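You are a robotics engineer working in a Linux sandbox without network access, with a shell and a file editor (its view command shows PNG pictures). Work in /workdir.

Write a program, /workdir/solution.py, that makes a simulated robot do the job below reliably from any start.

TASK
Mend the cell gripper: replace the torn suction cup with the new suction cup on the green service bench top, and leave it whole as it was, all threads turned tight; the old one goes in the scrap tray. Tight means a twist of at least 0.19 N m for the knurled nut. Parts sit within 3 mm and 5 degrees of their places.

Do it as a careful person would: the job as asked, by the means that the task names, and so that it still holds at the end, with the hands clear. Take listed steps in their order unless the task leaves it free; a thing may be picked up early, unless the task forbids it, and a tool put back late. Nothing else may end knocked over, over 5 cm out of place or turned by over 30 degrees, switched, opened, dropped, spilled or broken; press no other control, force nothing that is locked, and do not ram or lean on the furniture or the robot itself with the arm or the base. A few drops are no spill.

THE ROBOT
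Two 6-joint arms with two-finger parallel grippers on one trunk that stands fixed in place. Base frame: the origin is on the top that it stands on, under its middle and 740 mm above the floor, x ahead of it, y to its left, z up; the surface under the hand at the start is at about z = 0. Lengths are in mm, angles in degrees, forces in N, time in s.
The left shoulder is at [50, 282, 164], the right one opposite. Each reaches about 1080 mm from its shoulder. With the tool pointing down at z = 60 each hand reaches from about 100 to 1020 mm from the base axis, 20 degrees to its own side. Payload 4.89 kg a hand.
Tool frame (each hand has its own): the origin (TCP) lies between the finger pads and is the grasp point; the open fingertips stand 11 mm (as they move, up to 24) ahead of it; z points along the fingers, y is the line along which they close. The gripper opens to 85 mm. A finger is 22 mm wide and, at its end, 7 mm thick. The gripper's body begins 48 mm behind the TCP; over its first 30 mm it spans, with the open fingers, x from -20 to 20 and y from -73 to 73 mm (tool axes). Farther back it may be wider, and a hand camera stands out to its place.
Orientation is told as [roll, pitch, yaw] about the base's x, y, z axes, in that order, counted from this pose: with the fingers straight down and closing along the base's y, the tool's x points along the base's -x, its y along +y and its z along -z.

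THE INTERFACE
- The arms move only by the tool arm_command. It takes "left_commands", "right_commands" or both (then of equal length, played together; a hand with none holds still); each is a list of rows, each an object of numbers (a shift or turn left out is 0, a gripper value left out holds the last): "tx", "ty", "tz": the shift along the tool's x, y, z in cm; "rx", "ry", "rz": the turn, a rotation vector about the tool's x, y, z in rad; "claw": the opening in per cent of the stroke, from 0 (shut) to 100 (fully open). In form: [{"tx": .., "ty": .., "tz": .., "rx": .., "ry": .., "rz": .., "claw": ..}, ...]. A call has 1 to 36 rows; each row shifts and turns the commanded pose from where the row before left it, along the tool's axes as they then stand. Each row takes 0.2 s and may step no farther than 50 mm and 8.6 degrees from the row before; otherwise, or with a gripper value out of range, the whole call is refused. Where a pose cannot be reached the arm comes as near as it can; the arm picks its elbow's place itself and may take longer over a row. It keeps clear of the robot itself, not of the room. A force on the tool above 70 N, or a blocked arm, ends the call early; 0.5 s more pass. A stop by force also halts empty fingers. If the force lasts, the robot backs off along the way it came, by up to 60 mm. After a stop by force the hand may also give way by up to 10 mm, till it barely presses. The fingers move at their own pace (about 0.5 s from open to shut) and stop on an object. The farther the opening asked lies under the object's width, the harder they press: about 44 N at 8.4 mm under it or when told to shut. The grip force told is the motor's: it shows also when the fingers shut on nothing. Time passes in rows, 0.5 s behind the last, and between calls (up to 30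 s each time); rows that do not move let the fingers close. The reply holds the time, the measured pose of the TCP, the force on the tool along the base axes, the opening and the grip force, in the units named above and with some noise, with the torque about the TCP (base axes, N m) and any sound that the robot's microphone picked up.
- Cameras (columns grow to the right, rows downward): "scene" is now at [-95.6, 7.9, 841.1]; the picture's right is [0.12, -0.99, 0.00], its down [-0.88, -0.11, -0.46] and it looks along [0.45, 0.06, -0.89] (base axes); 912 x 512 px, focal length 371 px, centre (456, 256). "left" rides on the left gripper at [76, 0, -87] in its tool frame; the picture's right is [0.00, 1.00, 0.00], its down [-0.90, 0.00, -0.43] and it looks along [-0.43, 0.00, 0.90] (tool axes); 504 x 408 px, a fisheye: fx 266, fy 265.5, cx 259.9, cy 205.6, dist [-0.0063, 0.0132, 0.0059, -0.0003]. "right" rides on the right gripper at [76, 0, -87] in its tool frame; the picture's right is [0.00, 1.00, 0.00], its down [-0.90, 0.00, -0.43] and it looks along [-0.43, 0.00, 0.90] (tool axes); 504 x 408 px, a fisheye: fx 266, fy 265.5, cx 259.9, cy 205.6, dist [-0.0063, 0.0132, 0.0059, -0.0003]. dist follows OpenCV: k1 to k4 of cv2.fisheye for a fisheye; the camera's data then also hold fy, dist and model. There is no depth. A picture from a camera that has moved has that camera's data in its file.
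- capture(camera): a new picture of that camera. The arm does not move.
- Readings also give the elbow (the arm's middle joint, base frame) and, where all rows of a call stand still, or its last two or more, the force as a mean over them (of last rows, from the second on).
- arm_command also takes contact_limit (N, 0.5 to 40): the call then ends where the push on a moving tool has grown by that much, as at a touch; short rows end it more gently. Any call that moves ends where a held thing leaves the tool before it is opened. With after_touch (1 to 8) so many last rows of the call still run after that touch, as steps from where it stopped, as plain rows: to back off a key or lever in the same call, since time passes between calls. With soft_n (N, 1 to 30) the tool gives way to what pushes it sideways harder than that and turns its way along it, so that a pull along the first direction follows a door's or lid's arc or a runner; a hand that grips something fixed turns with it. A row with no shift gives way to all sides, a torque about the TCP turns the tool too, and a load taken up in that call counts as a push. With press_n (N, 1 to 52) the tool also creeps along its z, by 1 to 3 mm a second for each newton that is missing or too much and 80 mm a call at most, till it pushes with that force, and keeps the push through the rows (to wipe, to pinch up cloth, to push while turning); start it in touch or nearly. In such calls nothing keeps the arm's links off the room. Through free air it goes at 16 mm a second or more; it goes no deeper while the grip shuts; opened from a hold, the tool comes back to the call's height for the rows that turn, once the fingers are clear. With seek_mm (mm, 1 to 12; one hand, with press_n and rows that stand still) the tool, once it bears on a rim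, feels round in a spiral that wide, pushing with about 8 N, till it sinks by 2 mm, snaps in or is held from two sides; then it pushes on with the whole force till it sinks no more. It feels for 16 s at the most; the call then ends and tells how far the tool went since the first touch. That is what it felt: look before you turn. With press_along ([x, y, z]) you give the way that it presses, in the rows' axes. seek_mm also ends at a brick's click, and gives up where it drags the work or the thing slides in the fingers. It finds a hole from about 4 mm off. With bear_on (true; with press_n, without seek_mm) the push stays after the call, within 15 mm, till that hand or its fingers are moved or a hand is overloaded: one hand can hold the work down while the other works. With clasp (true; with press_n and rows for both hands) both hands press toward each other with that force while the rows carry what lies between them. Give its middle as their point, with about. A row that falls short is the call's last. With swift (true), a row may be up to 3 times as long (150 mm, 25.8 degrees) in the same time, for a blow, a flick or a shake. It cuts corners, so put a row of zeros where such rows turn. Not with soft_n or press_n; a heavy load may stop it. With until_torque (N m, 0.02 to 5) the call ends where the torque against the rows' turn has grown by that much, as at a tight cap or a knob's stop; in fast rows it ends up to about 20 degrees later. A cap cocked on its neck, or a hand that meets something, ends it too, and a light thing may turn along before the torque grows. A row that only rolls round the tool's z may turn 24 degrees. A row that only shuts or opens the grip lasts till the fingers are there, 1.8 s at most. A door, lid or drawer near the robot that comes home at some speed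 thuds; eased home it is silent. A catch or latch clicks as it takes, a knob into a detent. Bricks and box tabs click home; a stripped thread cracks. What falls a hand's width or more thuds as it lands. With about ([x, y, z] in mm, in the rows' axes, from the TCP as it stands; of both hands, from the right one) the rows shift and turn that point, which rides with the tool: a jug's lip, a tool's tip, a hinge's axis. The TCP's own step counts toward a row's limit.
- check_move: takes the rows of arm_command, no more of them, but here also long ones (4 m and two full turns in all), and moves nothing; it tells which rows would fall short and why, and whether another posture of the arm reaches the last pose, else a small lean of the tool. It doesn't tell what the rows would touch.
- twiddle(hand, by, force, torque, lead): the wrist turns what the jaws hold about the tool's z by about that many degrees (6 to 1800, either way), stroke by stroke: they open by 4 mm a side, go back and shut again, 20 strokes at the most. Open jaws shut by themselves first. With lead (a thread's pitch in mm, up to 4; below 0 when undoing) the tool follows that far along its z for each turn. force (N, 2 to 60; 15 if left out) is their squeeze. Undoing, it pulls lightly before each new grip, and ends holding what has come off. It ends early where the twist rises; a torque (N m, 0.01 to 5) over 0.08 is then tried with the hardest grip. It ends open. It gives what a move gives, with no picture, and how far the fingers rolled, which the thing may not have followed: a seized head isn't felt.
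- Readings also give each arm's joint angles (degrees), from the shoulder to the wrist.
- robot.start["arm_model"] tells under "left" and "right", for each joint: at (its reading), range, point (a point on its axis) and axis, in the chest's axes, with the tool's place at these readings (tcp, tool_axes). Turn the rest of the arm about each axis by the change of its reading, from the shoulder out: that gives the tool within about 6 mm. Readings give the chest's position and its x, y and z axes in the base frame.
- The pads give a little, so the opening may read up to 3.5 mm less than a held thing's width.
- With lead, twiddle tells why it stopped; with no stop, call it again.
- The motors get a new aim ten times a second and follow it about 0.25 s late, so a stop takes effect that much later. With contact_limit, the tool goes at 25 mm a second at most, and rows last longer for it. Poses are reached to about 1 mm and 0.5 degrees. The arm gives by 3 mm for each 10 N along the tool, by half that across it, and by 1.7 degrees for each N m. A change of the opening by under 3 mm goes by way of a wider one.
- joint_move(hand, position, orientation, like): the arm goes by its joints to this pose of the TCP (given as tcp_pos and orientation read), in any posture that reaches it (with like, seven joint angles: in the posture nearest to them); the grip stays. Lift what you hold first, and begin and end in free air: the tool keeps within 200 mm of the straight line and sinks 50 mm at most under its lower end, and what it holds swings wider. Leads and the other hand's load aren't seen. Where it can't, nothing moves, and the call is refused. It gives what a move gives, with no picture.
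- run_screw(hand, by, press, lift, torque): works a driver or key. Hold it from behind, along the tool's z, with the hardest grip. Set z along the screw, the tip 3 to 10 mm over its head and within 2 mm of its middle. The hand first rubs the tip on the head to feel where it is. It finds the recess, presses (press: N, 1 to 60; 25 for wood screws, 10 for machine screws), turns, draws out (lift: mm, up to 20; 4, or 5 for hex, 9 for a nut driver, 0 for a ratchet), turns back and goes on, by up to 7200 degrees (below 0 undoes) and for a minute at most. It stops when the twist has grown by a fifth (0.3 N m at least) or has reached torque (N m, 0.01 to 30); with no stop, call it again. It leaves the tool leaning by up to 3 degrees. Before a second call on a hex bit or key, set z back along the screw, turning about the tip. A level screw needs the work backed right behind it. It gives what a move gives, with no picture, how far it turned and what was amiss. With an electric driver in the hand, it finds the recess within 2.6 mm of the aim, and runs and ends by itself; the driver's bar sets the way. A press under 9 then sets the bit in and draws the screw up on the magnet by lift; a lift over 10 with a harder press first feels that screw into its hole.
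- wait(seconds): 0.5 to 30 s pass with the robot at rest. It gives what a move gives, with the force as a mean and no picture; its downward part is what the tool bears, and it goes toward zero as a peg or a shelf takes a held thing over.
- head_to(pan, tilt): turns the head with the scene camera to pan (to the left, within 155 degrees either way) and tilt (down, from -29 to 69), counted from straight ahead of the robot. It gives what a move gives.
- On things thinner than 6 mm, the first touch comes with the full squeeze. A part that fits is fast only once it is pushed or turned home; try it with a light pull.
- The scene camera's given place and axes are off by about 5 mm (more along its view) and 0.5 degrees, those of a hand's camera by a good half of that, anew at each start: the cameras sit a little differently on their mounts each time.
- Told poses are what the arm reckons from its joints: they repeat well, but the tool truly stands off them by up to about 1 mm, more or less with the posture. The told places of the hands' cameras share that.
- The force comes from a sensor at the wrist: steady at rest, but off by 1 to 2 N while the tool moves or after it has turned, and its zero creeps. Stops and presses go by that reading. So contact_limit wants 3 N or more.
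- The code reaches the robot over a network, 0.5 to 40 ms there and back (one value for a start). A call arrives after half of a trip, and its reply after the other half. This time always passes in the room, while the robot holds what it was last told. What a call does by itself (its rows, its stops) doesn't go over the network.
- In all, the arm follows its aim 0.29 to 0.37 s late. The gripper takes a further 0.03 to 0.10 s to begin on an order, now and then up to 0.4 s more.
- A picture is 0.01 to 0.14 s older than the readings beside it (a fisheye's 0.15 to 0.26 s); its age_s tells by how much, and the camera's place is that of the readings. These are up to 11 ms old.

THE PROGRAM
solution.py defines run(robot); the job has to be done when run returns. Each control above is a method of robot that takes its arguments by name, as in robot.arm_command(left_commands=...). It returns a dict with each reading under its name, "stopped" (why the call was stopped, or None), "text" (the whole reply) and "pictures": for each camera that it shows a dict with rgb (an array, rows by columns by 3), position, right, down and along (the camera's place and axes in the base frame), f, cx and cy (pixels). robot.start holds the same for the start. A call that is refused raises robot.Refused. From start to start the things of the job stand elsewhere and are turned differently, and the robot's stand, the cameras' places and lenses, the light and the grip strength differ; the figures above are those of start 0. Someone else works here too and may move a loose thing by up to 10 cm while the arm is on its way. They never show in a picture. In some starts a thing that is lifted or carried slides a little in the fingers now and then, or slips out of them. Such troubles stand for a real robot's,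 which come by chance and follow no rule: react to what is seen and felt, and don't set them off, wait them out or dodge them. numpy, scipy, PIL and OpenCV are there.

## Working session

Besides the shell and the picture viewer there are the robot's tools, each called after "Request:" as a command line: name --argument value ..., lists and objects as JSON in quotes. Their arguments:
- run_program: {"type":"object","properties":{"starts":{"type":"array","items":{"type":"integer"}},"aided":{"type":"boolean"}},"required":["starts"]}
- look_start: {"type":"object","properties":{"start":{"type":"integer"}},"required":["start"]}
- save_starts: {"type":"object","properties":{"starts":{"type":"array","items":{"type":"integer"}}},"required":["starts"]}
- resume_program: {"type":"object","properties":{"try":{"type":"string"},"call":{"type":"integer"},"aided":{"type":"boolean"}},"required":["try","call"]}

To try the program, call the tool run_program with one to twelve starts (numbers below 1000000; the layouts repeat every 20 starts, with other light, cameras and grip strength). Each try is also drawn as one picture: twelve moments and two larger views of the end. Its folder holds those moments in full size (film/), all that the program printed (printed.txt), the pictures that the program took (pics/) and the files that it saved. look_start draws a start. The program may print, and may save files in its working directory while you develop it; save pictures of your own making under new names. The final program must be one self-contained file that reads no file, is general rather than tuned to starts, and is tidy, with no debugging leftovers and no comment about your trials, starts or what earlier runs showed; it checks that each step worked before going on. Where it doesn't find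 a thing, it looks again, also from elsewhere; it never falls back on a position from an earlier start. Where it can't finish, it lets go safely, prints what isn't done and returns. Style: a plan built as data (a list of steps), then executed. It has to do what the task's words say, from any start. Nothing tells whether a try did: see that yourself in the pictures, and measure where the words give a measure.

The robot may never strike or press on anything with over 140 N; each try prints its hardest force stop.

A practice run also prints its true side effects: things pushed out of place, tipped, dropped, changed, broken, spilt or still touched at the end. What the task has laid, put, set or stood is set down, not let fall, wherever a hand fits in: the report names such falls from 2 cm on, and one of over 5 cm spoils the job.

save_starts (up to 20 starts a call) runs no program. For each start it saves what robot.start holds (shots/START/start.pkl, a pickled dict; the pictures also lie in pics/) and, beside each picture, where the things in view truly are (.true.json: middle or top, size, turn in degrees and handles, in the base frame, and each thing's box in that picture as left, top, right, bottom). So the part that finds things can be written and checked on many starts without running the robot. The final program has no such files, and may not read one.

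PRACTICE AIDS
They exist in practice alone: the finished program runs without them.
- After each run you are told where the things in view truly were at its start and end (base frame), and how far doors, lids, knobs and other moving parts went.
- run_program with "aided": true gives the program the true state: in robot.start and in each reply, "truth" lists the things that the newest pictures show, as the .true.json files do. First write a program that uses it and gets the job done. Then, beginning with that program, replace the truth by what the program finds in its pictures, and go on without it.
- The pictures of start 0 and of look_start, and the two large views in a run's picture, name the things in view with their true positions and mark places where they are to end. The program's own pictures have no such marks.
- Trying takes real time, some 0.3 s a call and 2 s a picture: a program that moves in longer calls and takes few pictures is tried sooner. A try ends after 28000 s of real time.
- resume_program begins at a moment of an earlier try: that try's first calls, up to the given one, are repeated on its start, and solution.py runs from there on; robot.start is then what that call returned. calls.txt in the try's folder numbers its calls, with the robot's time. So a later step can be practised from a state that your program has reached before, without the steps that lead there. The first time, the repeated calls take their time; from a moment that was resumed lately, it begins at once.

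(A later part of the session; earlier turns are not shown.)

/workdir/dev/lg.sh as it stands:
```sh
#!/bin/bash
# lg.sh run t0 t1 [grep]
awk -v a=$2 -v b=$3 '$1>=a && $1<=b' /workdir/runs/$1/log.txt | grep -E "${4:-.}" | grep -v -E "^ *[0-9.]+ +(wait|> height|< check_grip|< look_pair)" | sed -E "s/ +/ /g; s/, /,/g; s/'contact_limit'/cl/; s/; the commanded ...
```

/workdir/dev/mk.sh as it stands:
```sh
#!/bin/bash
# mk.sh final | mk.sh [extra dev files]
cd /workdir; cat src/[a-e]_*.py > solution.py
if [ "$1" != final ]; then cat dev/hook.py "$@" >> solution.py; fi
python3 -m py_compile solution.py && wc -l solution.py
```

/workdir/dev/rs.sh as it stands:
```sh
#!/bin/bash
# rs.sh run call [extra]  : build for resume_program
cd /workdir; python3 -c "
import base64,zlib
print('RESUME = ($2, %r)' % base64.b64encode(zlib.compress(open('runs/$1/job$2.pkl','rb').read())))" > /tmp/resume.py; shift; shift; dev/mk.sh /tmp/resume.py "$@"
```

```bash
cd /workdir; dev/lg.sh 016_start101 0 470 | cut -c1-230 | head -130
```

```text
 0.0 SAVED 258 seat new cup
 0.0 > seat . new cup
 0.0 > pick . new cup
 0.0 > locate . new cup
 0.0 > look_pair . [350.2 -20.4 44. ] 160 .
 340.4 a 1 [350.1,-20.3,190.0] [-0.4,0.1,106.4] [-0.3,0.5,0.3] [-0.07,-0.06,-0.01] 85.1 0.0 
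 341.5 a 2 [376.7,38.0,189.5] [0.3,0.3,104.8] [-0.3,0.2,0.0] [-0.04,-0.07,-0.03] 85.1 0.0 
 342.3 a 1 [375.9,38.3,160.3] [0.1,-0.3,105.2] [-0.4,0.8,0.7] [-0.12,-0.06,-0.02] 85.1 0.1 
 343.4 PIC v001 suct [456,27,11] t103 y-65.0; reta [482,-28,10] t0 y-90.0; knur [192,-28,8] t0 y-66.0; torn [358,-178,30] t0 y-80.0; scra [358,-178,18] t0 y106.0
 344.6 a 2 [298.5,17.7,159.7] [0.1,0.2,104.8] [0.3,0.2,0.3] [-0.02,0.01,-0.02] 85.1 0.1 
 345.6 PIC v002 suct [456,27,11] t103 y-65.0; reta [482,-28,10] t0 y-90.0; knur [192,-28,8] t0 y-66.0; torn [358,-178,30] t0 y-80.0; scra [358,-178,18] t0 y106.0
 345.6 > spot . new cup [2]
 345.6 fit 2 (6,6,8,12,12,8) (<[315.6 -87.6 64.6] tilt 0.1 yaw 0.0>,0.945)
 345.6 fit 2 (6,6,8,12,12,8) (<[ 312.5 -109.5 71.1] tilt 28.7 yaw 170.8>,0.315)
 345.6 fit 2 (6,6,8,12,12,8) (<[ 311.3 -109.2 71.4] tilt 28.7 yaw 161.5>,0.313)
 345.6 fit 2 (6,6,8,12,12,8) (<[ 301.3 -127.7 117.9] tilt 102.2 yaw 160.6>,0.211)
 345.6 fit 2 (6,6,8,12,12,8) (<[ 308.3 -131.1 114.2] tilt 100.5 yaw 171.1>,0.223)
 345.6 fit 2 (6,6,8,12,12,8) (<[424.6 26.6 -29. ] tilt 15.8 yaw 10.9>,0.408)
 345.6 fit 2 (6,6,8,12,12,8) (<[480.8 31.7 10.4] tilt 92.2 yaw -79.3>,0.697)
 345.6 fit 2 (6,6,8,12,12,8) (<[480.1 32.1 3. ] tilt 82.1 yaw -78.8>,0.556)
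 345.6 fit 2 (6,6,8,12,12,8) (<[480.6 30. 15.3] tilt 96.9 yaw -81.2>,0.738)
 345.6 fit 2 (6,6,8,12,12,8) (<[480.6 30.5 14.7] tilt 96.5 yaw -80.5>,0.75)
 345.6 < spot <[480.8 31.7 9.9] tilt 92.2 yaw -79.3>
 345.6 > look_pair . [437.6 23. 8.2] 160 .
 348.1 a 1 [298.1,17.8,190.1] [-0.1,0.2,104.9] [-0.1,0.5,-0.5] [-0.06,-0.03,-0.03] 85.1 0.0 
 349.6 a 4 [448.2,85.9,189.7] [0.4,-0.2,119.8] [0.2,0.1,0.3] [-0.03,0.02,-0.01] 85.1 0.0 
 350.4 a 1 [446.9,86.9,160.3] [-0.2,0.0,120.3] [-0.2,0.2,0.1] [-0.03,-0.03,0.0] 85.1 0.1 
 351.5 PIC v003 suct [456,27,11] t103 y-65.0; reta [482,-28,10] t0 y-90.0; knur [192,-28,8] t0 y-66.0; torn [358,-178,30] t0 y-80.0; scra [358,-178,18] t0 y106.0
 352.6 a 2 [377.5,45.7,158.8] [-0.4,0.0,119.8] [0.2,0.3,0.5] [-0.05,0.04,-0.03] 85.1 0.0 
 353.6 PIC v004 suct [456,27,11] t103 y-65.0; reta [482,-28,10] t0 y-90.0; knur [192,-28,8] t0 y-66.0; torn [358,-178,30] t0 y-80.0; scra [358,-178,18] t0 y106.0
 353.6 > spot . new cup [2]
 353.6 fit 2 (6,6,8,12,12,8) (<[423.6 24.7 -27.9] tilt 17.5 yaw -0.3>,0.303)
 353.6 fit 2 (6,6,8,12,12,8) (<[480.3 31.2 10.3] tilt 89.2 yaw -79.9>,0.674)
 353.6 fit 2 (6,6,8,12,12,8) (<[480.2 31.6 10. ] tilt 88.3 yaw -79.1>,0.675)
 353.6 fit 2 (6,6,8,12,12,8) (<[480.3 31.3 10.6] tilt 89.7 yaw -79.9>,0.677)
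 353.6 fit 2 (6,6,8,12,12,8) (<[480.4 30.8 10.6] tilt 90.0 yaw -80.8>,0.672)
 353.6 fit 2 (6,6,8,12,12,8) (<[330.3 -21. 9.6] tilt 17.2 yaw 1.3>,0.174)
 353.6 fit 2 (6,6,8,12,12,8) (<[313.2 -50. 12.3] tilt 43.7 yaw 123.0>,0.292)
 353.6 fit 2 (6,6,8,12,12,8) (<[311.5 -8.8 11.8] tilt 42.3 yaw 66.5>,0.341)
 353.6 fit 2 (6,6,8,12,12,8) (<[296.8 -4.7 45. ] tilt 86.5 yaw 59.9>,0.275)
 353.6 fit 2 (6,6,8,12,12,8) (<[309.3 5.8 42.3] tilt 87.1 yaw 43.3>,0.311)
 353.6 fit 2 (6,6,8,12,12,8) (<[327.5 2.1 0.2] tilt 5.7 yaw -0.1>,0.145)
 353.6 fit 2 (6,6,8,12,12,8) (<[295.9 1. 17.9] tilt 50.0 yaw 80.0>,0)
 353.6 fit 2 (6,6,8,12,12,8) (<[295.4 -5. 17.9] tilt 50.0 yaw 90.0>,0)
 353.6 fit 2 (6,6,8,12,12,8) (<[372.8 10.7 52.7] tilt 89.1 yaw -65.5>,0.0977)
 353.6 fit 2 (6,6,8,12,12,8) (<[290.9 17.5 46.9] tilt 90.0 yaw 60.0>,0)
 353.6 fit 2 (6,6,8,12,12,8) (<[317.1 9.2 63.9] tilt 1.1 yaw 0.0>,0.963)
 353.6 fit 2 (6,6,8,12,12,8) (<[326. 42.2 78.1] tilt 45.2 yaw -17.4>,0.31)
 353.6 fit 2 (6,6,8,12,12,8) (<[313.8 10. 64.2] tilt 3.4 yaw 41.7>,0.845)
 353.6 fit 2 (6,6,8,12,12,8) (<[284.3 38.5 115.6] tilt 101.3 yaw 46.3>,0.234)
 353.6 fit 2 (6,6,8,12,12,8) (<[274.2 23.4 112. ] tilt 96.8 yaw 70.2>,0.325)
 353.6 fit 2 (6,6,8,12,12,8) (<[317.8 29.9 64.1] tilt 2.1 yaw -0.1>,0.942)
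 353.6 fit 2 (6,6,8,12,12,8) (<[282.1 39.6 72.5] tilt 49.7 yaw 71.3>,0.444)
 353.6 fit 2 (6,6,8,12,12,8) (<[284.2 42.1 73.4] tilt 49.3 yaw 63.3>,0.45)
 353.6 fit 2 (6,6,8,12,12,8) (<[279.1 51.5 113.7] tilt 96.5 yaw 60.4>,0.465)
 353.6 fit 2 (6,6,8,12,12,8) (<[276.1 44.5 113.6] tilt 95.9 yaw 69.6>,0.461)
 353.6 < spot <[480.2 31.6 8.5] tilt 88.3 yaw -79.1>
 353.6 < locate [2]
 358.9 a 1 [377.9,45.8,158.9] [-0.2,0.0,119.8] [-0.3,0.2,0.3] [-0.02,-0.05,-0.01] 25.1 0.0 
 359.8 a 1 [378.1,45.9,190.9] [-0.2,0.1,119.8] [0.0,0.5,-0.3] [-0.09,0.01,-0.03] 25.1 0.1 
 363.0 a 13 [378.1,45.8,190.5] [0.0,0.1,-170.8] [-7.1,6.3,-4.8] [-1.0,-1.22,-0.03] 25.1 0.0 
 364.1 a 2 [437.3,23.7,190.0] [0.0,0.1,-169.0] [-7.1,6.7,-4.6] [-1.09,-1.25,-0.04] 25.1 0.2 
 364.9 a 1 [436.2,23.7,164.2] [0.0,0.1,-169.0] [-6.9,6.7,-4.3] [-1.06,-1.21,-0.03] 25.1 0.0 
 369.6 a 6 {cl: 10} [437.2,22.7,63.1] [0.0,0.2,-169.0] [0.0,0.0,-0.1] [0.01,0.02,0.0] 25.1 0.2 
 370.7 PIC v005 suct [456,27,11] t103 y-65.0; reta [482,-28,10] t0 y-90.0; knur [192,-28,8] t0 y-66.0; torn [358,-178,30] t0 y-80.0; scra [358,-178,18] t0 y106.0
 370.7 fit 1 (2,2,0,0,0,1) (<[481.6 32. 8.5] tilt 88.3 yaw -79.8>,0.364)
 372.8 a 7 {cl: 6.0} [438.5,24.6,32.4] [0.0,-0.3,-170.0] [0.3,0.1,-0.2] [-0.02,0.01,0.02] 25.1 0.1 
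 374.1 a 3 {cl: 6.0} [437.8,24.2,27.4] [0.0,0.1,-169.6] [-0.6,0.3,0.4] [-0.05,-0.06,-0.02] 25.1 0.1 
 375.1 a 1 [437.7,23.8,27.5] [0.0,0.0,-169.6] [-0.2,0.1,0.3] [-0.07,0.01,-0.02] 12.5 41.7 
 376.4 a 3 {cl: 15} [438.0,23.8,35.5] [0.0,0.0,-169.6] [0.0,-0.3,-0.7] [0.07,0.0,-0.01] 12.5 41.8 
 376.4 GRIP <[44.7 -0.1 19. ] tilt 91.7 yaw 90.2>
 376.4 > stand_aside . new cup
 376.4 > carry . new cup . .
 379.8 a 10 [437.8,24.0,216.5] [0.0,0.0,-169.6] [-0.3,-0.4,-0.9] [0.08,-0.03,-0.01] 12.5 41.9 
 381.4 a 5 [437.8,24.0,217.0] [0.1,0.0,-64.3] [1.6,-1.8,0.6] [0.3,0.28,-0.01] 12.5 41.8 
 382.7 a 3 [418.0,76.1,216.0] [-0.4,-0.1,-60.1] [1.5,-2.5,0.8] [0.39,0.28,-0.03] 12.5 41.6 
 382.7 < carry <[395.1 114.8 8.5] tilt 88.3 yaw 29.6>
 384.1 a 3 [416.7,76.1,164.4] [0.2,0.1,-60.1] [1.9,-2.0,1.0] [0.33,0.32,0.01] 12.5 42.2 
 389.3 a 6 {cl: 10} [417.4,75.8,52.5] [-0.1,-0.2,-60.1] [-0.2,0.0,-0.5] [0.0,-0.02,0.02] 12.5 42.1 
 389.3 > check_grip . new cup
 390.3 PIC v006 suct [409,91,36] t102 y45.0; reta [482,-28,10] t0 y-91.0; knur [192,-28,8] t0 y-66.0; torn [358,-178,30] t0 y-80.0; scra [358,-178,18] t0 y106.0
 390.3 fit 1 (1,1,0,0,0,1) (<[395.3 113.7 33.2] tilt 88.1 yaw 29.8>,0.25)
 390.3 fit 1 (4,1,4,0,8,1) (<[395.6 113.6 42. ] tilt 101.5 yaw 29.3>,0.622)
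 390.3 GRIP <[43.6 -0.1 10.1] tilt 78.3 yaw 90.6>
 390.3 > lower . <[395.1 114.8 8.5] tilt 88.3 yaw 29.6>
 391.9 a 4 {cl: 6.0} [416.3,80.2,37.3] [-0.1,-13.5,-60.0] [0.1,-0.4,-0.2] [0.06,0.05,0.01] 12.5 41.7 
 393.1 a 3 {cl: 6.0} [415.3,80.2,31.9] [0.2,-13.0,-59.6] [-0.1,0.2,-0.3] [-0.03,-0.02,-0.01] 12.5 42.0 
 394.7 a 7 {cl: 6.0} [415.1,80.3,29.0] [-0.1,-13.4,-59.5] [0.7,-0.2,0.9] [0.01,0.06,-0.01] 12.5 41.8 ["stopped in row 5 : touch
 394.7 < height_over 0.538
 394.7 > release . new cup <[395.1 114.8 8.5] tilt 88.3 yaw 29.6>
 395.8 a 1 [415.1,80.3,28.9] [-0.1,-13.4,-59.5] [0.2,0.1,-0.2] [-0.02,0.01,-0.01] 24.4 0.0 
 397.6 a 4 {cl: 15} [415.2,80.5,58.8] [-0.1,-13.4,-59.5] [-0.2,-0.4,-0.8] [0.02,-0.05,0.01] 24.4 0.0 
 397.6 > pick . new cup
 397.6 > locate . new cup
 397.6 > look_pair . [416.8 76.5 9.8] 160 .
 398.9 a 3 [414.4,80.3,189.8] [0.0,-13.5,-59.5] [-0.1,0.0,-0.2] [0.0,0.01,0.01] 24.4 0.1 
 400.1 a 1 [414.5,80.2,189.6] [-0.1,-13.4,-59.5] [0.0,-0.1,-0.1] [0.0,0.01,0.01] 85.1 0.0 
 401.2 a 2 [414.7,80.4,189.6] [0.2,0.0,-63.0] [0.1,-0.1,-0.4] [0.02,-0.01,0.0] 85.1 0.1 
 402.3 a 2 [407.1,12.6,190.1] [-0.1,0.3,-59.7] [0.4,0.1,-0.1] [-0.03,0.06,0.03] 85.1 0.1 
 403.1 a 1 [407.0,13.7,160.2] [-0.1,-0.3,-60.1] [-0.2,-0.2,0.1] [0.01,-0.03,0.0] 85.1 0.1 
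 404.2 PIC v007 suct [409,91,9] t96 y39.0; reta [482,-28,10] t0 y-91.0; knur [192,-28,8] t0 y-66.0; torn [358,-178,30] t0 y-80.0; scra [358,-178,18] t0 y106.0
 405.3 a 2 [476.7,53.4,160.8] [-0.1,0.1,-60.1] [-0.4,0.0,-0.5] [-0.01,-0.07,0.01] 85.1 0.0 
 406.3 PIC v008 suct [409,91,9] t96 y39.0; reta [482,-28,10] t0 y-91.0; knur [192,-28,8] t0 y-66.0; torn [358,-178,30] t0 y-80.0; scra [358,-178,18] t0 y106.0
 406.3 > spot . new cup [2]
 406.3 fit 2 (6,6,8,12,12,8) (<[407.1 82.8 -32. ] tilt 17.0 yaw 2.0>,0.372)
 406.3 fit 2 (6,6,8,12,12,8) (<[395.2 112.4 5.8] tilt 80.1 yaw 30.7>,0.757)
 406.3 fit 2 (6,6,8,12,12,8) (<[395.1 112.3 5.9] tilt 79.9 yaw 31.8>,0.749)
 406.3 fit 2 (6,6,8,12,12,8) (<[395.6 113.5 6.6] tilt 87.0 yaw 29.8>,0.708)
 406.3 fit 2 (6,6,8,12,12,8) (<[395.1 113.1 6.2] tilt 87.1 yaw 30.0>,0.721)
 406.3 fit 2 (6,6,8,12,12,8) (<[317.3 30.1 64.9] tilt 0.4 yaw 0.1>,0.937)
 406.3 fit 2 (6,6,8,12,12,8) (<[317.1 3.2 81.7] tilt 39.7 yaw 170.0>,0.32)
 406.3 fit 2 (6,6,8,12,12,8) (<[317.2 3.3 81.7] tilt 39.7 yaw 177.5>,0.309)
 406.3 fit 2 (6,6,8,12,12,8) (<[281.4 7.5 120.4] tilt 105.5 yaw 120.6>,0.349)
 406.3 fit 2 (6,6,8,12,12,8) (<[349.4 4.3 105.9] tilt 105.9 yaw -121.2>,0.242)
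 406.3 fit 2 (6,6,8,12,12,8) (<[317.3 10.6 65.4] tilt 0.6 yaw 0.2>,0.859)
 406.3 fit 2 (6,6,8,12,12,8) (<[334.6 25.7 69.6] tilt 38.6 yaw -45.6>,0.336)
 406.3 fit 2 (6,6,8,12,12,8) (<[328.4 22.6 69.3] tilt 20.8 yaw -21.9>,0.556)
 406.3 fit 2 (6,6,8,12,12,8) (<[283.9 -17.9 118.9] tilt 104.3 yaw 128.6>,0.381)
 406.3 fit 2 (6,6,8,12,12,8) (<[284.4 -18.6 118.5] tilt 103.8 yaw 130.4>,0.376)
 406.3 fit 2 (6,6,8,12,12,8) (<[315.7 -85.3 65.5] tilt 0.4 yaw 0.8>,0.966)
 406.3 fit 2 (6,6,8,12,12,8) (<[317.5 -82. 65.6] tilt 5.8 yaw -24.3>,0.878)
 406.3 fit 2 (6,6,8,12,12,8) (<[313.6 -91.4 66.2] tilt 8.8 yaw -158.6>,0.767)
 406.3 fit 2 (6,6,8,12,12,8) (<[ 331.2 -130. 103.6] tilt 86.6 yaw -162.4>,0.339)
 406.3 fit 2 (6,6,8,12,12,8) (<[ 318.8 -130.3 112.6] tilt 95.6 yaw -177.7>,0.295)
 406.3 < spot <[395.2 112.4 5.7] tilt 80.1 yaw 30.7>
 406.3 < locate [2]
 411.0 a 1 [476.6,53.3,160.7] [0.1,0.1,-60.1] [-0.3,0.0,0.0] [0.01,-0.05,0.0] 24.8 0.1 
 411.8 a 1 [476.1,53.4,189.3] [0.1,0.0,-60.1] [-0.4,0.1,-0.7] [-0.02,-0.08,0.01] 24.8 0.1 
 414.3 a 9 [476.2,53.3,189.5] [-0.3,0.0,125.9] [5.0,-4.5,3.7] [0.71,0.86,0.02] 24.8 0.0 
 415.5 a 2 [419.8,71.6,190.3] [-0.1,-14.8,120.3] [5.0,-4.8,3.6] [0.63,0.79,0.08] 24.8 0.0 
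```

View /workdir/runs/016_start101/film.png

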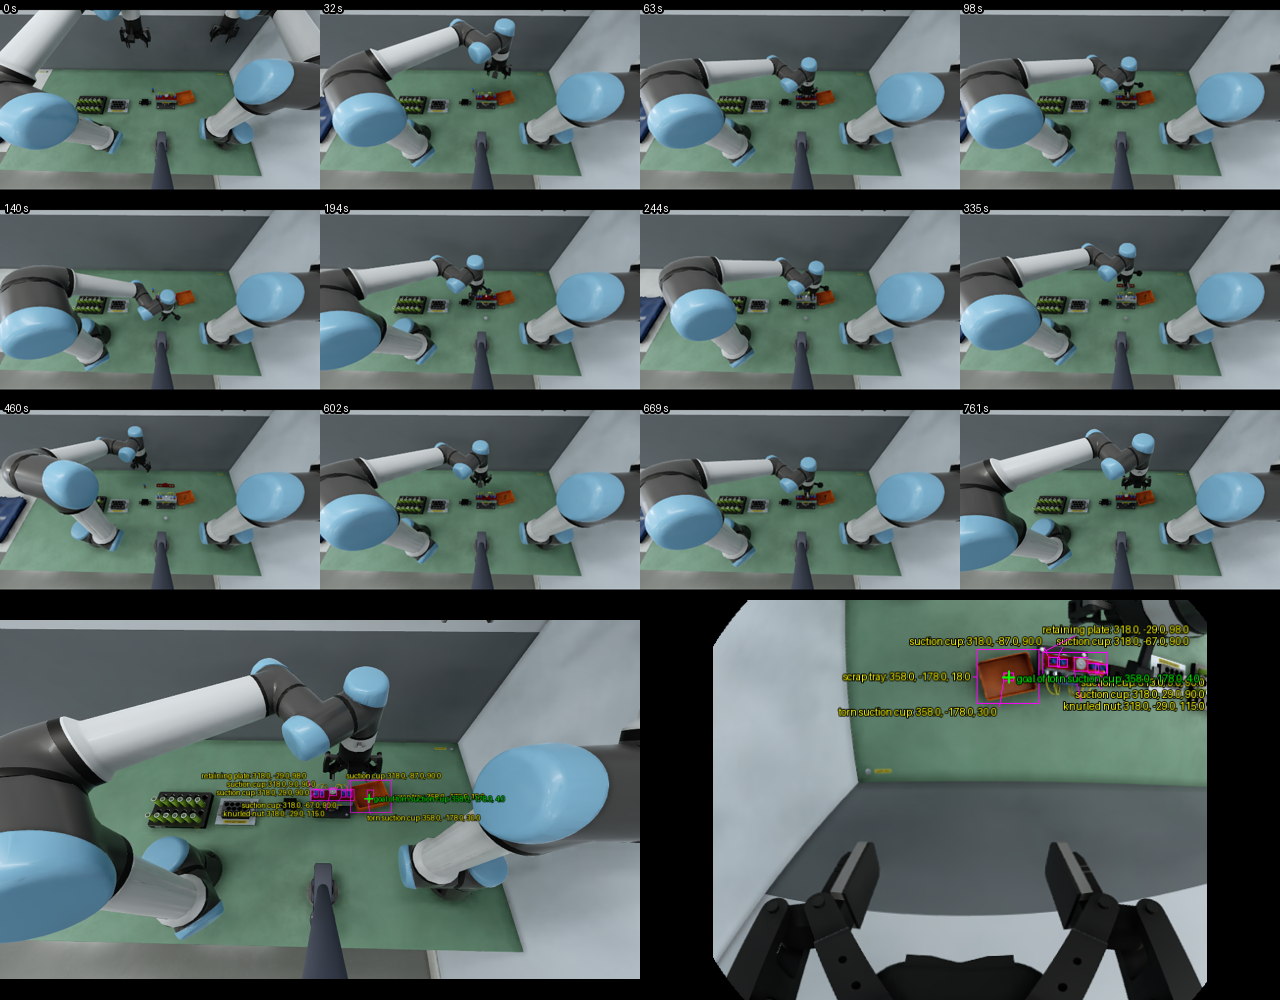

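```bash
cd /workdir; dev/lg.sh 016_start101 410 520 | grep -v 'fit 2 (6' | cut -c1-200 | head -120
```

```text
 411.0 a 1 [476.6,53.3,160.7] [0.1,0.1,-60.1] [-0.3,0.0,0.0] [0.01,-0.05,0.0] 24.8 0.1 
 411.8 a 1 [476.1,53.4,189.3] [0.1,0.0,-60.1] [-0.4,0.1,-0.7] [-0.02,-0.08,0.01] 24.8 0.1 
 414.3 a 9 [476.2,53.3,189.5] [-0.3,0.0,125.9] [5.0,-4.5,3.7] [0.71,0.86,0.02] 24.8 0.0 
 415.5 a 2 [419.8,71.6,190.3] [-0.1,-14.8,120.3] [5.0,-4.8,3.6] [0.63,0.79,0.08] 24.8 0.0 
 416.3 a 1 [419.1,71.6,163.7] [0.4,-15.1,120.7] [4.6,-5.3,4.1] [0.68,0.71,0.06] 24.8 0.1 
 421.0 a 5 {cl: 10} [419.1,71.7,64.0] [-0.1,-15.3,120.4] [0.0,0.0,0.2] [0.0,0.0,-0.01] 24.8 0.1 
 422.0 PIC v009 suct [409,91,9] t96 y39.0; reta [482,-28,10] t0 y-91.0; knur [192,-28,8] t0 y-66.0; torn [358,-178,30] t0 y-80.0; scra [358,-178,18] t0 y106.0
 422.0 fit 1 (2,2,0,0,0,1) (<[397.6 109. 5.7] tilt 80.1 yaw 30.6>,0.6)
 424.2 a 7 {cl: 6.0} [421.9,68.3,33.8] [0.2,-15.0,120.3] [0.3,0.3,-0.7] [-0.02,0.07,0.04] 24.8 0.0 
 425.4 a 3 {cl: 6.0} [420.7,68.0,28.6] [-0.2,-14.7,120.4] [-0.3,-0.3,0.2] [0.03,-0.05,-0.03] 24.8 0.0 
 426.5 a 1 [420.7,68.1,28.4] [-0.2,-14.7,120.4] [-0.2,-0.1,0.0] [0.0,-0.05,-0.02] 12.5 42.1 
 427.5 a 2 {cl: 15} [420.9,67.9,36.3] [-0.2,-14.7,120.4] [0.3,0.1,-0.7] [-0.02,0.03,-0.02] 12.5 41.9 
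 427.5 GRIP <[-39.7 -0.7 33.9] tilt 114.6 yaw -90.5>
 427.5 > stand_aside . new cup
 427.5 > carry . new cup . .
 430.9 a 10 [421.5,68.3,220.2] [-0.2,-14.7,120.4] [-0.1,0.3,-0.7] [-0.04,-0.01,-0.01] 12.5 41.2 
 432.0 a 2 [421.6,68.3,220.9] [0.0,-0.2,124.5] [-0.2,0.4,-1.0] [-0.06,-0.03,0.0] 12.5 41.5 
 434.2 a 8 [421.2,68.2,220.2] [0.1,0.1,-49.9] [-4.7,4.6,-4.8] [-0.72,-0.84,-0.03] 12.5 41.7 
 436.7 a 9 [459.5,126.0,220.4] [-0.2,65.3,-81.7] [-6.1,5.3,-3.9] [0.03,-0.54,-0.73] 12.5 41.7 
 436.7 < carry <[456. 140. 0.] tilt 0.0 yaw -170.6>
 437.9 a 3 [458.3,125.9,163.2] [-0.2,65.2,-81.6] [-5.7,5.3,-3.6] [-0.02,-0.53,-0.69] 12.5 42.2 
 442.1 a 5 {cl: 10} [458.2,126.7,75.0] [-0.3,65.3,-81.7] [0.2,0.0,-0.2] [-0.04,0.02,0.03] 12.5 41.3 
 442.1 > check_grip . new cup
 443.2 PIC v010 suct [456,142,46] t15 y134.0; reta [482,-28,10] t0 y-91.0; knur [192,-28,8] t0 y-66.0; torn [358,-178,30] t0 y-80.0; scra [358,-178,18] t0 y106.0
 443.2 fit 1 (1,1,0,0,0,1) (<[455.4 141.5 25.7] tilt 0.5 yaw -170.6>,0.368)
 443.2 fit 1 (4,1,4,0,8,1) (<[456.1 132.2 24.1] tilt 14.2 yaw -170.8>,0.85)
 443.2 GRIP <[-43.9 -0.8 26. ] tilt 100.0 yaw -89.9>
 443.2 > lower . <[456. 140. 0.] tilt 0.0 yaw -170.6>
 444.7 a 4 {cl: 6.0} [459.7,121.9,57.4] [2.8,79.6,-78.7] [0.1,0.3,-0.3] [-0.01,0.0,0.02] 12.5 41.6 
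 446.2 a 4 {cl: 6.0} [459.9,122.8,50.6] [0.2,80.2,-81.2] [-0.3,-0.4,-0.2] [-0.04,-0.01,-0.05] 12.5 42.0 
 447.5 a 6 {cl: 6.0} [460.0,122.7,50.4] [0.2,80.2,-81.2] [0.1,0.5,0.7] [0.06,0.01,0.05] 12.5 41.9 ["stopped in row 4 : touch
 447.5 < height_over 2.67
 447.5 > release . new cup <[456. 140. 0.] tilt 0.0 yaw -170.6>
 448.5 a 1 [460.0,122.7,50.3] [0.2,80.2,-81.2] [0.0,-0.2,-0.3] [0.03,0.01,0.02] 24.4 0.1 
 450.4 a 3 {cl: 15} [459.5,122.9,80.2] [0.2,80.2,-81.2] [0.0,0.3,-0.1] [0.04,-0.01,-0.01] 24.4 0.1 
 450.4 > pick . new cup
 450.4 > locate . new cup
 450.4 > look_pair . [456. 140. 44.] 160 .
 451.6 a 3 [458.9,123.0,190.7] [0.3,80.0,-81.1] [-0.3,0.2,0.0] [0.03,-0.01,-0.09] 24.4 0.1 
 452.9 a 1 [458.9,123.0,190.5] [0.4,80.1,-81.0] [0.2,0.1,-0.1] [0.01,0.03,0.0] 84.8 0.0 
 456.1 a 12 [458.7,123.3,190.5] [0.0,-0.1,-29.6] [1.4,-1.1,-0.1] [0.22,0.31,0.05] 84.8 0.0 
 457.1 a 2 [479.5,79.9,190.0] [0.3,0.1,-30.2] [1.6,-0.8,-0.3] [0.16,0.36,0.03] 84.8 0.1 
 458.0 a 1 [478.7,81.0,159.8] [-0.2,-0.3,-29.7] [2.0,-1.0,0.0] [0.22,0.4,0.04] 84.8 0.1 
 459.0 PIC v011 suct [457,144,26] t0 y133.0; reta [482,-28,10] t0 y-91.0; knur [192,-28,8] t0 y-66.0; torn [358,-178,30] t0 y-80.0; scra [358,-178,18] t0 y106.0
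 460.1 a 2 [520.1,149.1,159.7] [-0.4,0.3,-30.2] [1.6,-1.1,-0.3] [0.22,0.35,0.03] 84.8 0.0 
 461.2 PIC v012 suct [457,144,26] t0 y133.0; reta [482,-28,10] t0 y-91.0; knur [192,-28,8] t0 y-66.0; torn [358,-178,30] t0 y-80.0; scra [358,-178,18] t0 y106.0
 461.2 > spot . new cup [2]
 461.2 fit 2 (3,3,0.2,0,0,3) (<[456. 143.2 0. ] tilt 0.0 yaw -0.0>,0.901)
 461.2 < spot <[456. 143.2 0. ] tilt 0.0 yaw -0.0>
 461.2 < locate [2]
 465.6 a 1 [520.0,148.9,159.6] [-0.2,0.3,-30.2] [2.2,-1.0,-0.1] [0.19,0.42,0.02] 24.8 0.1 
 466.5 a 1 [520.0,148.9,190.2] [-0.1,0.2,-30.2] [1.5,-0.8,-0.5] [0.17,0.35,0.01] 24.8 0.1 
 467.5 a 2 [455.8,143.6,189.7] [0.1,-0.2,-30.2] [1.9,-0.8,-0.5] [0.21,0.36,0.01] 24.8 0.1 
 468.4 a 1 [456.1,142.9,163.9] [-0.2,0.4,-29.7] [1.7,-1.1,0.1] [0.23,0.36,0.04] 24.8 0.0 
 472.0 a 4 {cl: 10} [456.7,142.9,89.8] [0.1,0.0,-30.2] [0.2,0.3,0.1] [-0.06,0.01,-0.01] 24.8 0.1 
 473.0 PIC v013 suct [457,144,26] t0 y133.0; reta [482,-28,10] t0 y-91.0; knur [192,-28,8] t0 y-66.0; torn [358,-178,30] t0 y-80.0; scra [358,-178,18] t0 y106.0
 473.0 fit 1 (2,2,0,0,0,1) (<[456.3 143. 0. ] tilt 0.0 yaw -0.0>,0.968)
 475.2 a 7 {cl: 6.0} [456.0,143.0,58.5] [0.1,0.0,-30.2] [0.0,-0.1,-0.2] [0.03,-0.01,0.02] 24.8 0.1 
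 476.4 a 3 {cl: 6.0} [455.6,143.1,54.0] [0.1,0.0,-30.2] [0.0,-0.1,-0.5] [0.02,-0.02,-0.02] 24.8 0.0 
 477.5 a 1 [455.8,143.2,54.0] [0.0,0.0,-29.7] [-0.6,-0.1,2.4] [0.06,0.01,-0.02] 12.9 41.8 
 478.7 a 3 {cl: 15} [455.7,143.3,61.6] [0.1,0.0,-29.7] [-0.1,0.0,-0.7] [-0.02,-0.01,0.0] 12.9 41.7 
 478.7 GRIP <[-0.2 0.1 54. ] tilt 180.0 yaw 150.3>
 478.7 > carry . new cup [36]
 480.8 a 7 [455.1,143.7,189.7] [0.0,0.0,-29.7] [-0.2,0.1,-0.3] [-0.03,-0.01,-0.02] 12.9 41.3 
 484.1 a 13 [316.6,-67.2,189.5] [0.0,0.0,-90.5] [-1.7,1.7,-1.9] [-0.27,-0.28,0.0] 12.9 41.4 
 484.1 < carry <[316.6 -67.7 64. ] tilt 0.0 yaw -60.9>
 485.1 a 2 [316.5,-66.5,159.6] [0.0,0.0,-91.0] [-1.7,1.4,-2.0] [-0.23,-0.29,0.01] 12.9 41.8 
 485.1 > check_grip . new cup
 486.2 PIC v014 suct [317,-68,131] t0 y72.0; reta [482,-28,10] t0 y-91.0; knur [192,-28,8] t0 y-66.0; torn [358,-178,30] t0 y-80.0; scra [358,-178,18] t0 y106.0
 486.2 fit 1 (1,1,0,0,0,1) (<[315.9 -69.1 105.1] tilt 0.0 yaw -61.3>,0.804)
 486.2 fit 1 (4,1,4,0,8,1) (<[315.6 -68.8 108.1] tilt 2.6 yaw -61.3>,0.884)
 486.2 GRIP <[-1.4 -0.9 51. ] tilt 177.4 yaw 150.3>
 486.2 > lower . <[316.6 -67.7 64. ] tilt 0.0 yaw -60.9> 19
 487.7 a 4 {cl: 6.0} [316.6,-68.2,143.5] [-0.1,2.2,-90.5] [0.1,0.2,0.1] [-0.04,0.02,-0.01] 12.9 42.0 
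 489.2 a 4 {cl: 6.0} [317.6,-69.2,136.9] [0.4,2.7,-90.4] [-0.7,0.3,-0.2] [-0.03,-0.09,0.03] 12.9 42.3 
 492.9 a 19 {cl: 6.0} [317.5,-68.4,118.3] [0.2,2.4,-90.5] [0.4,-0.9,0.6] [0.06,0.05,-0.01] 12.9 42.2 ["stopped in row 16 : touch
 492.9 < height_over 3.32
 492.9 < height_over 3.32
 492.9 > release . new cup <[316.6 -67.7 64. ] tilt 0.0 yaw -60.9>
 494.0 a 1 [317.5,-68.4,118.2] [0.2,2.4,-90.5] [0.1,-0.4,0.1] [0.04,0.0,-0.01] 25.1 0.0 
 495.9 a 4 {cl: 15} [317.5,-68.1,148.5] [-0.3,2.9,-90.5] [-0.1,0.4,-0.7] [-0.05,0.01,-0.01] 25.1 0.0 
 495.9 > look_pair . [317. -29.5 0. ] 190 (179,359)
 496.7 a 1 [317.9,-68.0,190.1] [-0.3,2.8,-90.5] [0.2,0.0,-0.6] [0.01,0.03,-0.01] 25.1 0.1 
 498.0 a 1 [317.9,-68.1,189.9] [-0.3,2.8,-90.5] [0.1,0.1,-0.6] [0.01,0.03,0.0] 85.1 0.0 
 499.4 a 4 [317.7,-68.0,189.7] [3.0,0.2,-5.1] [2.6,-1.9,1.1] [0.33,0.46,0.01] 85.1 0.0 
 500.5 a 2 [366.9,-69.7,190.0] [-0.2,0.5,-0.6] [2.6,-1.9,1.5] [0.32,0.43,-0.01] 85.1 0.1 
 501.3 a 1 [366.7,-71.0,189.8] [-0.2,-0.4,-0.6] [2.5,-2.6,1.8] [0.42,0.46,-0.01] 85.1 0.0 
 502.4 PIC v015 suct [318,-67,90] t0 y73.0; reta [482,-28,10] t0 y-91.0; knur [192,-28,8] t0 y-66.0; torn [358,-178,30] t0 y-80.0; scra [358,-178,18] t0 y106.0
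 503.5 a 2 [366.9,10.6,190.5] [-0.4,0.1,-0.6] [2.8,-2.3,1.5] [0.4,0.46,0.0] 85.1 0.0 
 504.5 PIC v016 suct [318,-67,90] t0 y73.0; reta [482,-28,10] t0 y-91.0; knur [192,-28,8] t0 y-66.0; torn [358,-178,30] t0 y-80.0; scra [358,-178,18] t0 y106.0
 504.5 fit 2 (3,3,3,2,2,2) (<[317. -67.8 64.4] tilt 0.5 yaw -60.9>,0.895)
 504.5 SAVED 374 seat plate
 504.5 > seat . plate
 504.5 > pick . plate
 504.5 > locate . plate
 504.5 > look_pair . [480. -28. 13.] 160 .
 505.9 a 3 [367.6,10.4,190.2] [0.1,0.0,65.9] [4.5,-4.3,3.1] [0.71,0.8,-0.01] 85.1 0.0 
 507.3 a 4 [532.2,9.6,190.3] [0.2,-0.1,74.7] [4.7,-4.5,3.4] [0.71,0.85,-0.01] 85.1 0.0 
 508.2 a 1 [530.9,9.8,160.1] [0.1,-0.1,75.1] [4.9,-4.5,3.8] [0.7,0.87,0.03] 85.1 0.1 
 509.2 PIC v017 suct [318,-67,90] t0 y73.0; reta [482,-28,10] t0 y-91.0; knur [192,-28,8] t0 y-66.0; torn [358,-178,30] t0 y-80.0; scra [358,-178,18] t0 y106.0
 510.3 a 2 [453.7,31.0,159.4] [-0.3,0.0,75.1] [5.1,-4.2,3.1] [0.7,0.9,0.01] 85.1 0.1 
 511.4 PIC v018 suct [318,-67,90] t0 y73.0; reta [482,-28,10] t0 y-91.0; knur [192,-28,8] t0 y-66.0; torn [358,-178,30] t0 y-80.0; scra [358,-178,18] t0 y106.0
 511.4 > spot . plate [2]
 511.4 fit 2 (3,3,0.2,0,0,3) (<[480.4 -28. -0. ] tilt 0.0 yaw 88.8>,0.914)
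 511.4 < spot <[480.4 -28. -0. ] tilt 0.0 yaw 88.8>
 511.4 < locate [2]
 513.6 a 1 [454.2,30.8,159.3] [-0.1,0.0,75.2] [5.3,-4.6,2.9] [0.73,0.93,-0.01] 43.9 0.2 
 514.4 a 1 [454.1,31.0,190.4] [-0.2,0.0,75.2] [4.8,-4.7,3.2] [0.75,0.87,-0.01] 43.9 0.1 
 515.5 a 2 [480.7,-28.1,189.8] [0.1,0.1,88.7] [5.2,-4.7,3.8] [0.74,0.92,0.01] 43.9 0.1 
 516.3 a 1 [480.5,-28.3,164.5] [0.1,0.2,88.7] [5.0,-4.9,3.9] [0.8,0.88,0.01] 43.9 0.1 
```

```bash
cd /workdir; dev/rs.sh 015_start103 180
```

```text
1391 solution.py
```

Request:
resume_program --try "015_start103" --call 180 --aided true

```text
start 103: the program ran to its end; ended at 890 s after 489 calls; force stops 0; side effects: none; picture: runs/017_start103/film.png
truly, at the start (base frame, mm): suction cup middle [318.0, 59.0, 90.0], turned -90.0 degrees; suction cup middle [318.0, 80.0, 90.0], turned -90.0 degrees; suction cup middle [448.0, 38.0, 26.0], turned 108.0 degrees; suction cup middle [318.0, -37.0, 90.0], turned -90.0 degrees; retaining plate middle [318.0, 21.0, 98.0], turned -90.0 degrees; knurled nut middle [318.0, 21.0, 115.0], turned -90.0 degrees; torn suction cup middle [318.0, -17.0, 90.0], turned -90.0 degrees; grip scrap top [318.0, -169.0, 4.0], turned -90.0 degrees
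truly, at the end (base frame, mm): suction cup middle [318.0, 59.0, 90.0], turned -90.0 degrees; suction cup middle [318.0, 79.0, 90.0], turned -90.0 degrees; suction cup middle [319.0, -18.0, 90.0], turned 8.0 degrees; suction cup middle [318.0, -37.0, 90.0], turned -90.0 degrees; retaining plate middle [319.0, 21.0, 98.0], turned -90.0 degrees; knurled nut middle [318.0, 21.0, 115.0], turned -132.0 degrees; torn suction cup middle [320.0, -170.0, 30.0], turned -100.0 degrees; grip scrap top [318.0, -169.0, 4.0], turned -90.0 degrees; scrap tray middle [318.0, -169.0, 18.0], turned -90.0 degrees
put the retaining plate back: the arm fell short of its aim
put the retaining plate back: the plate slipped out of the fingers
put the retaining plate back: the plate is no longer where it was seen
put the retaining plate back: the arm fell short of its aim
put the retaining plate back: the arm fell short of its aim
The cell gripper is mended.
```

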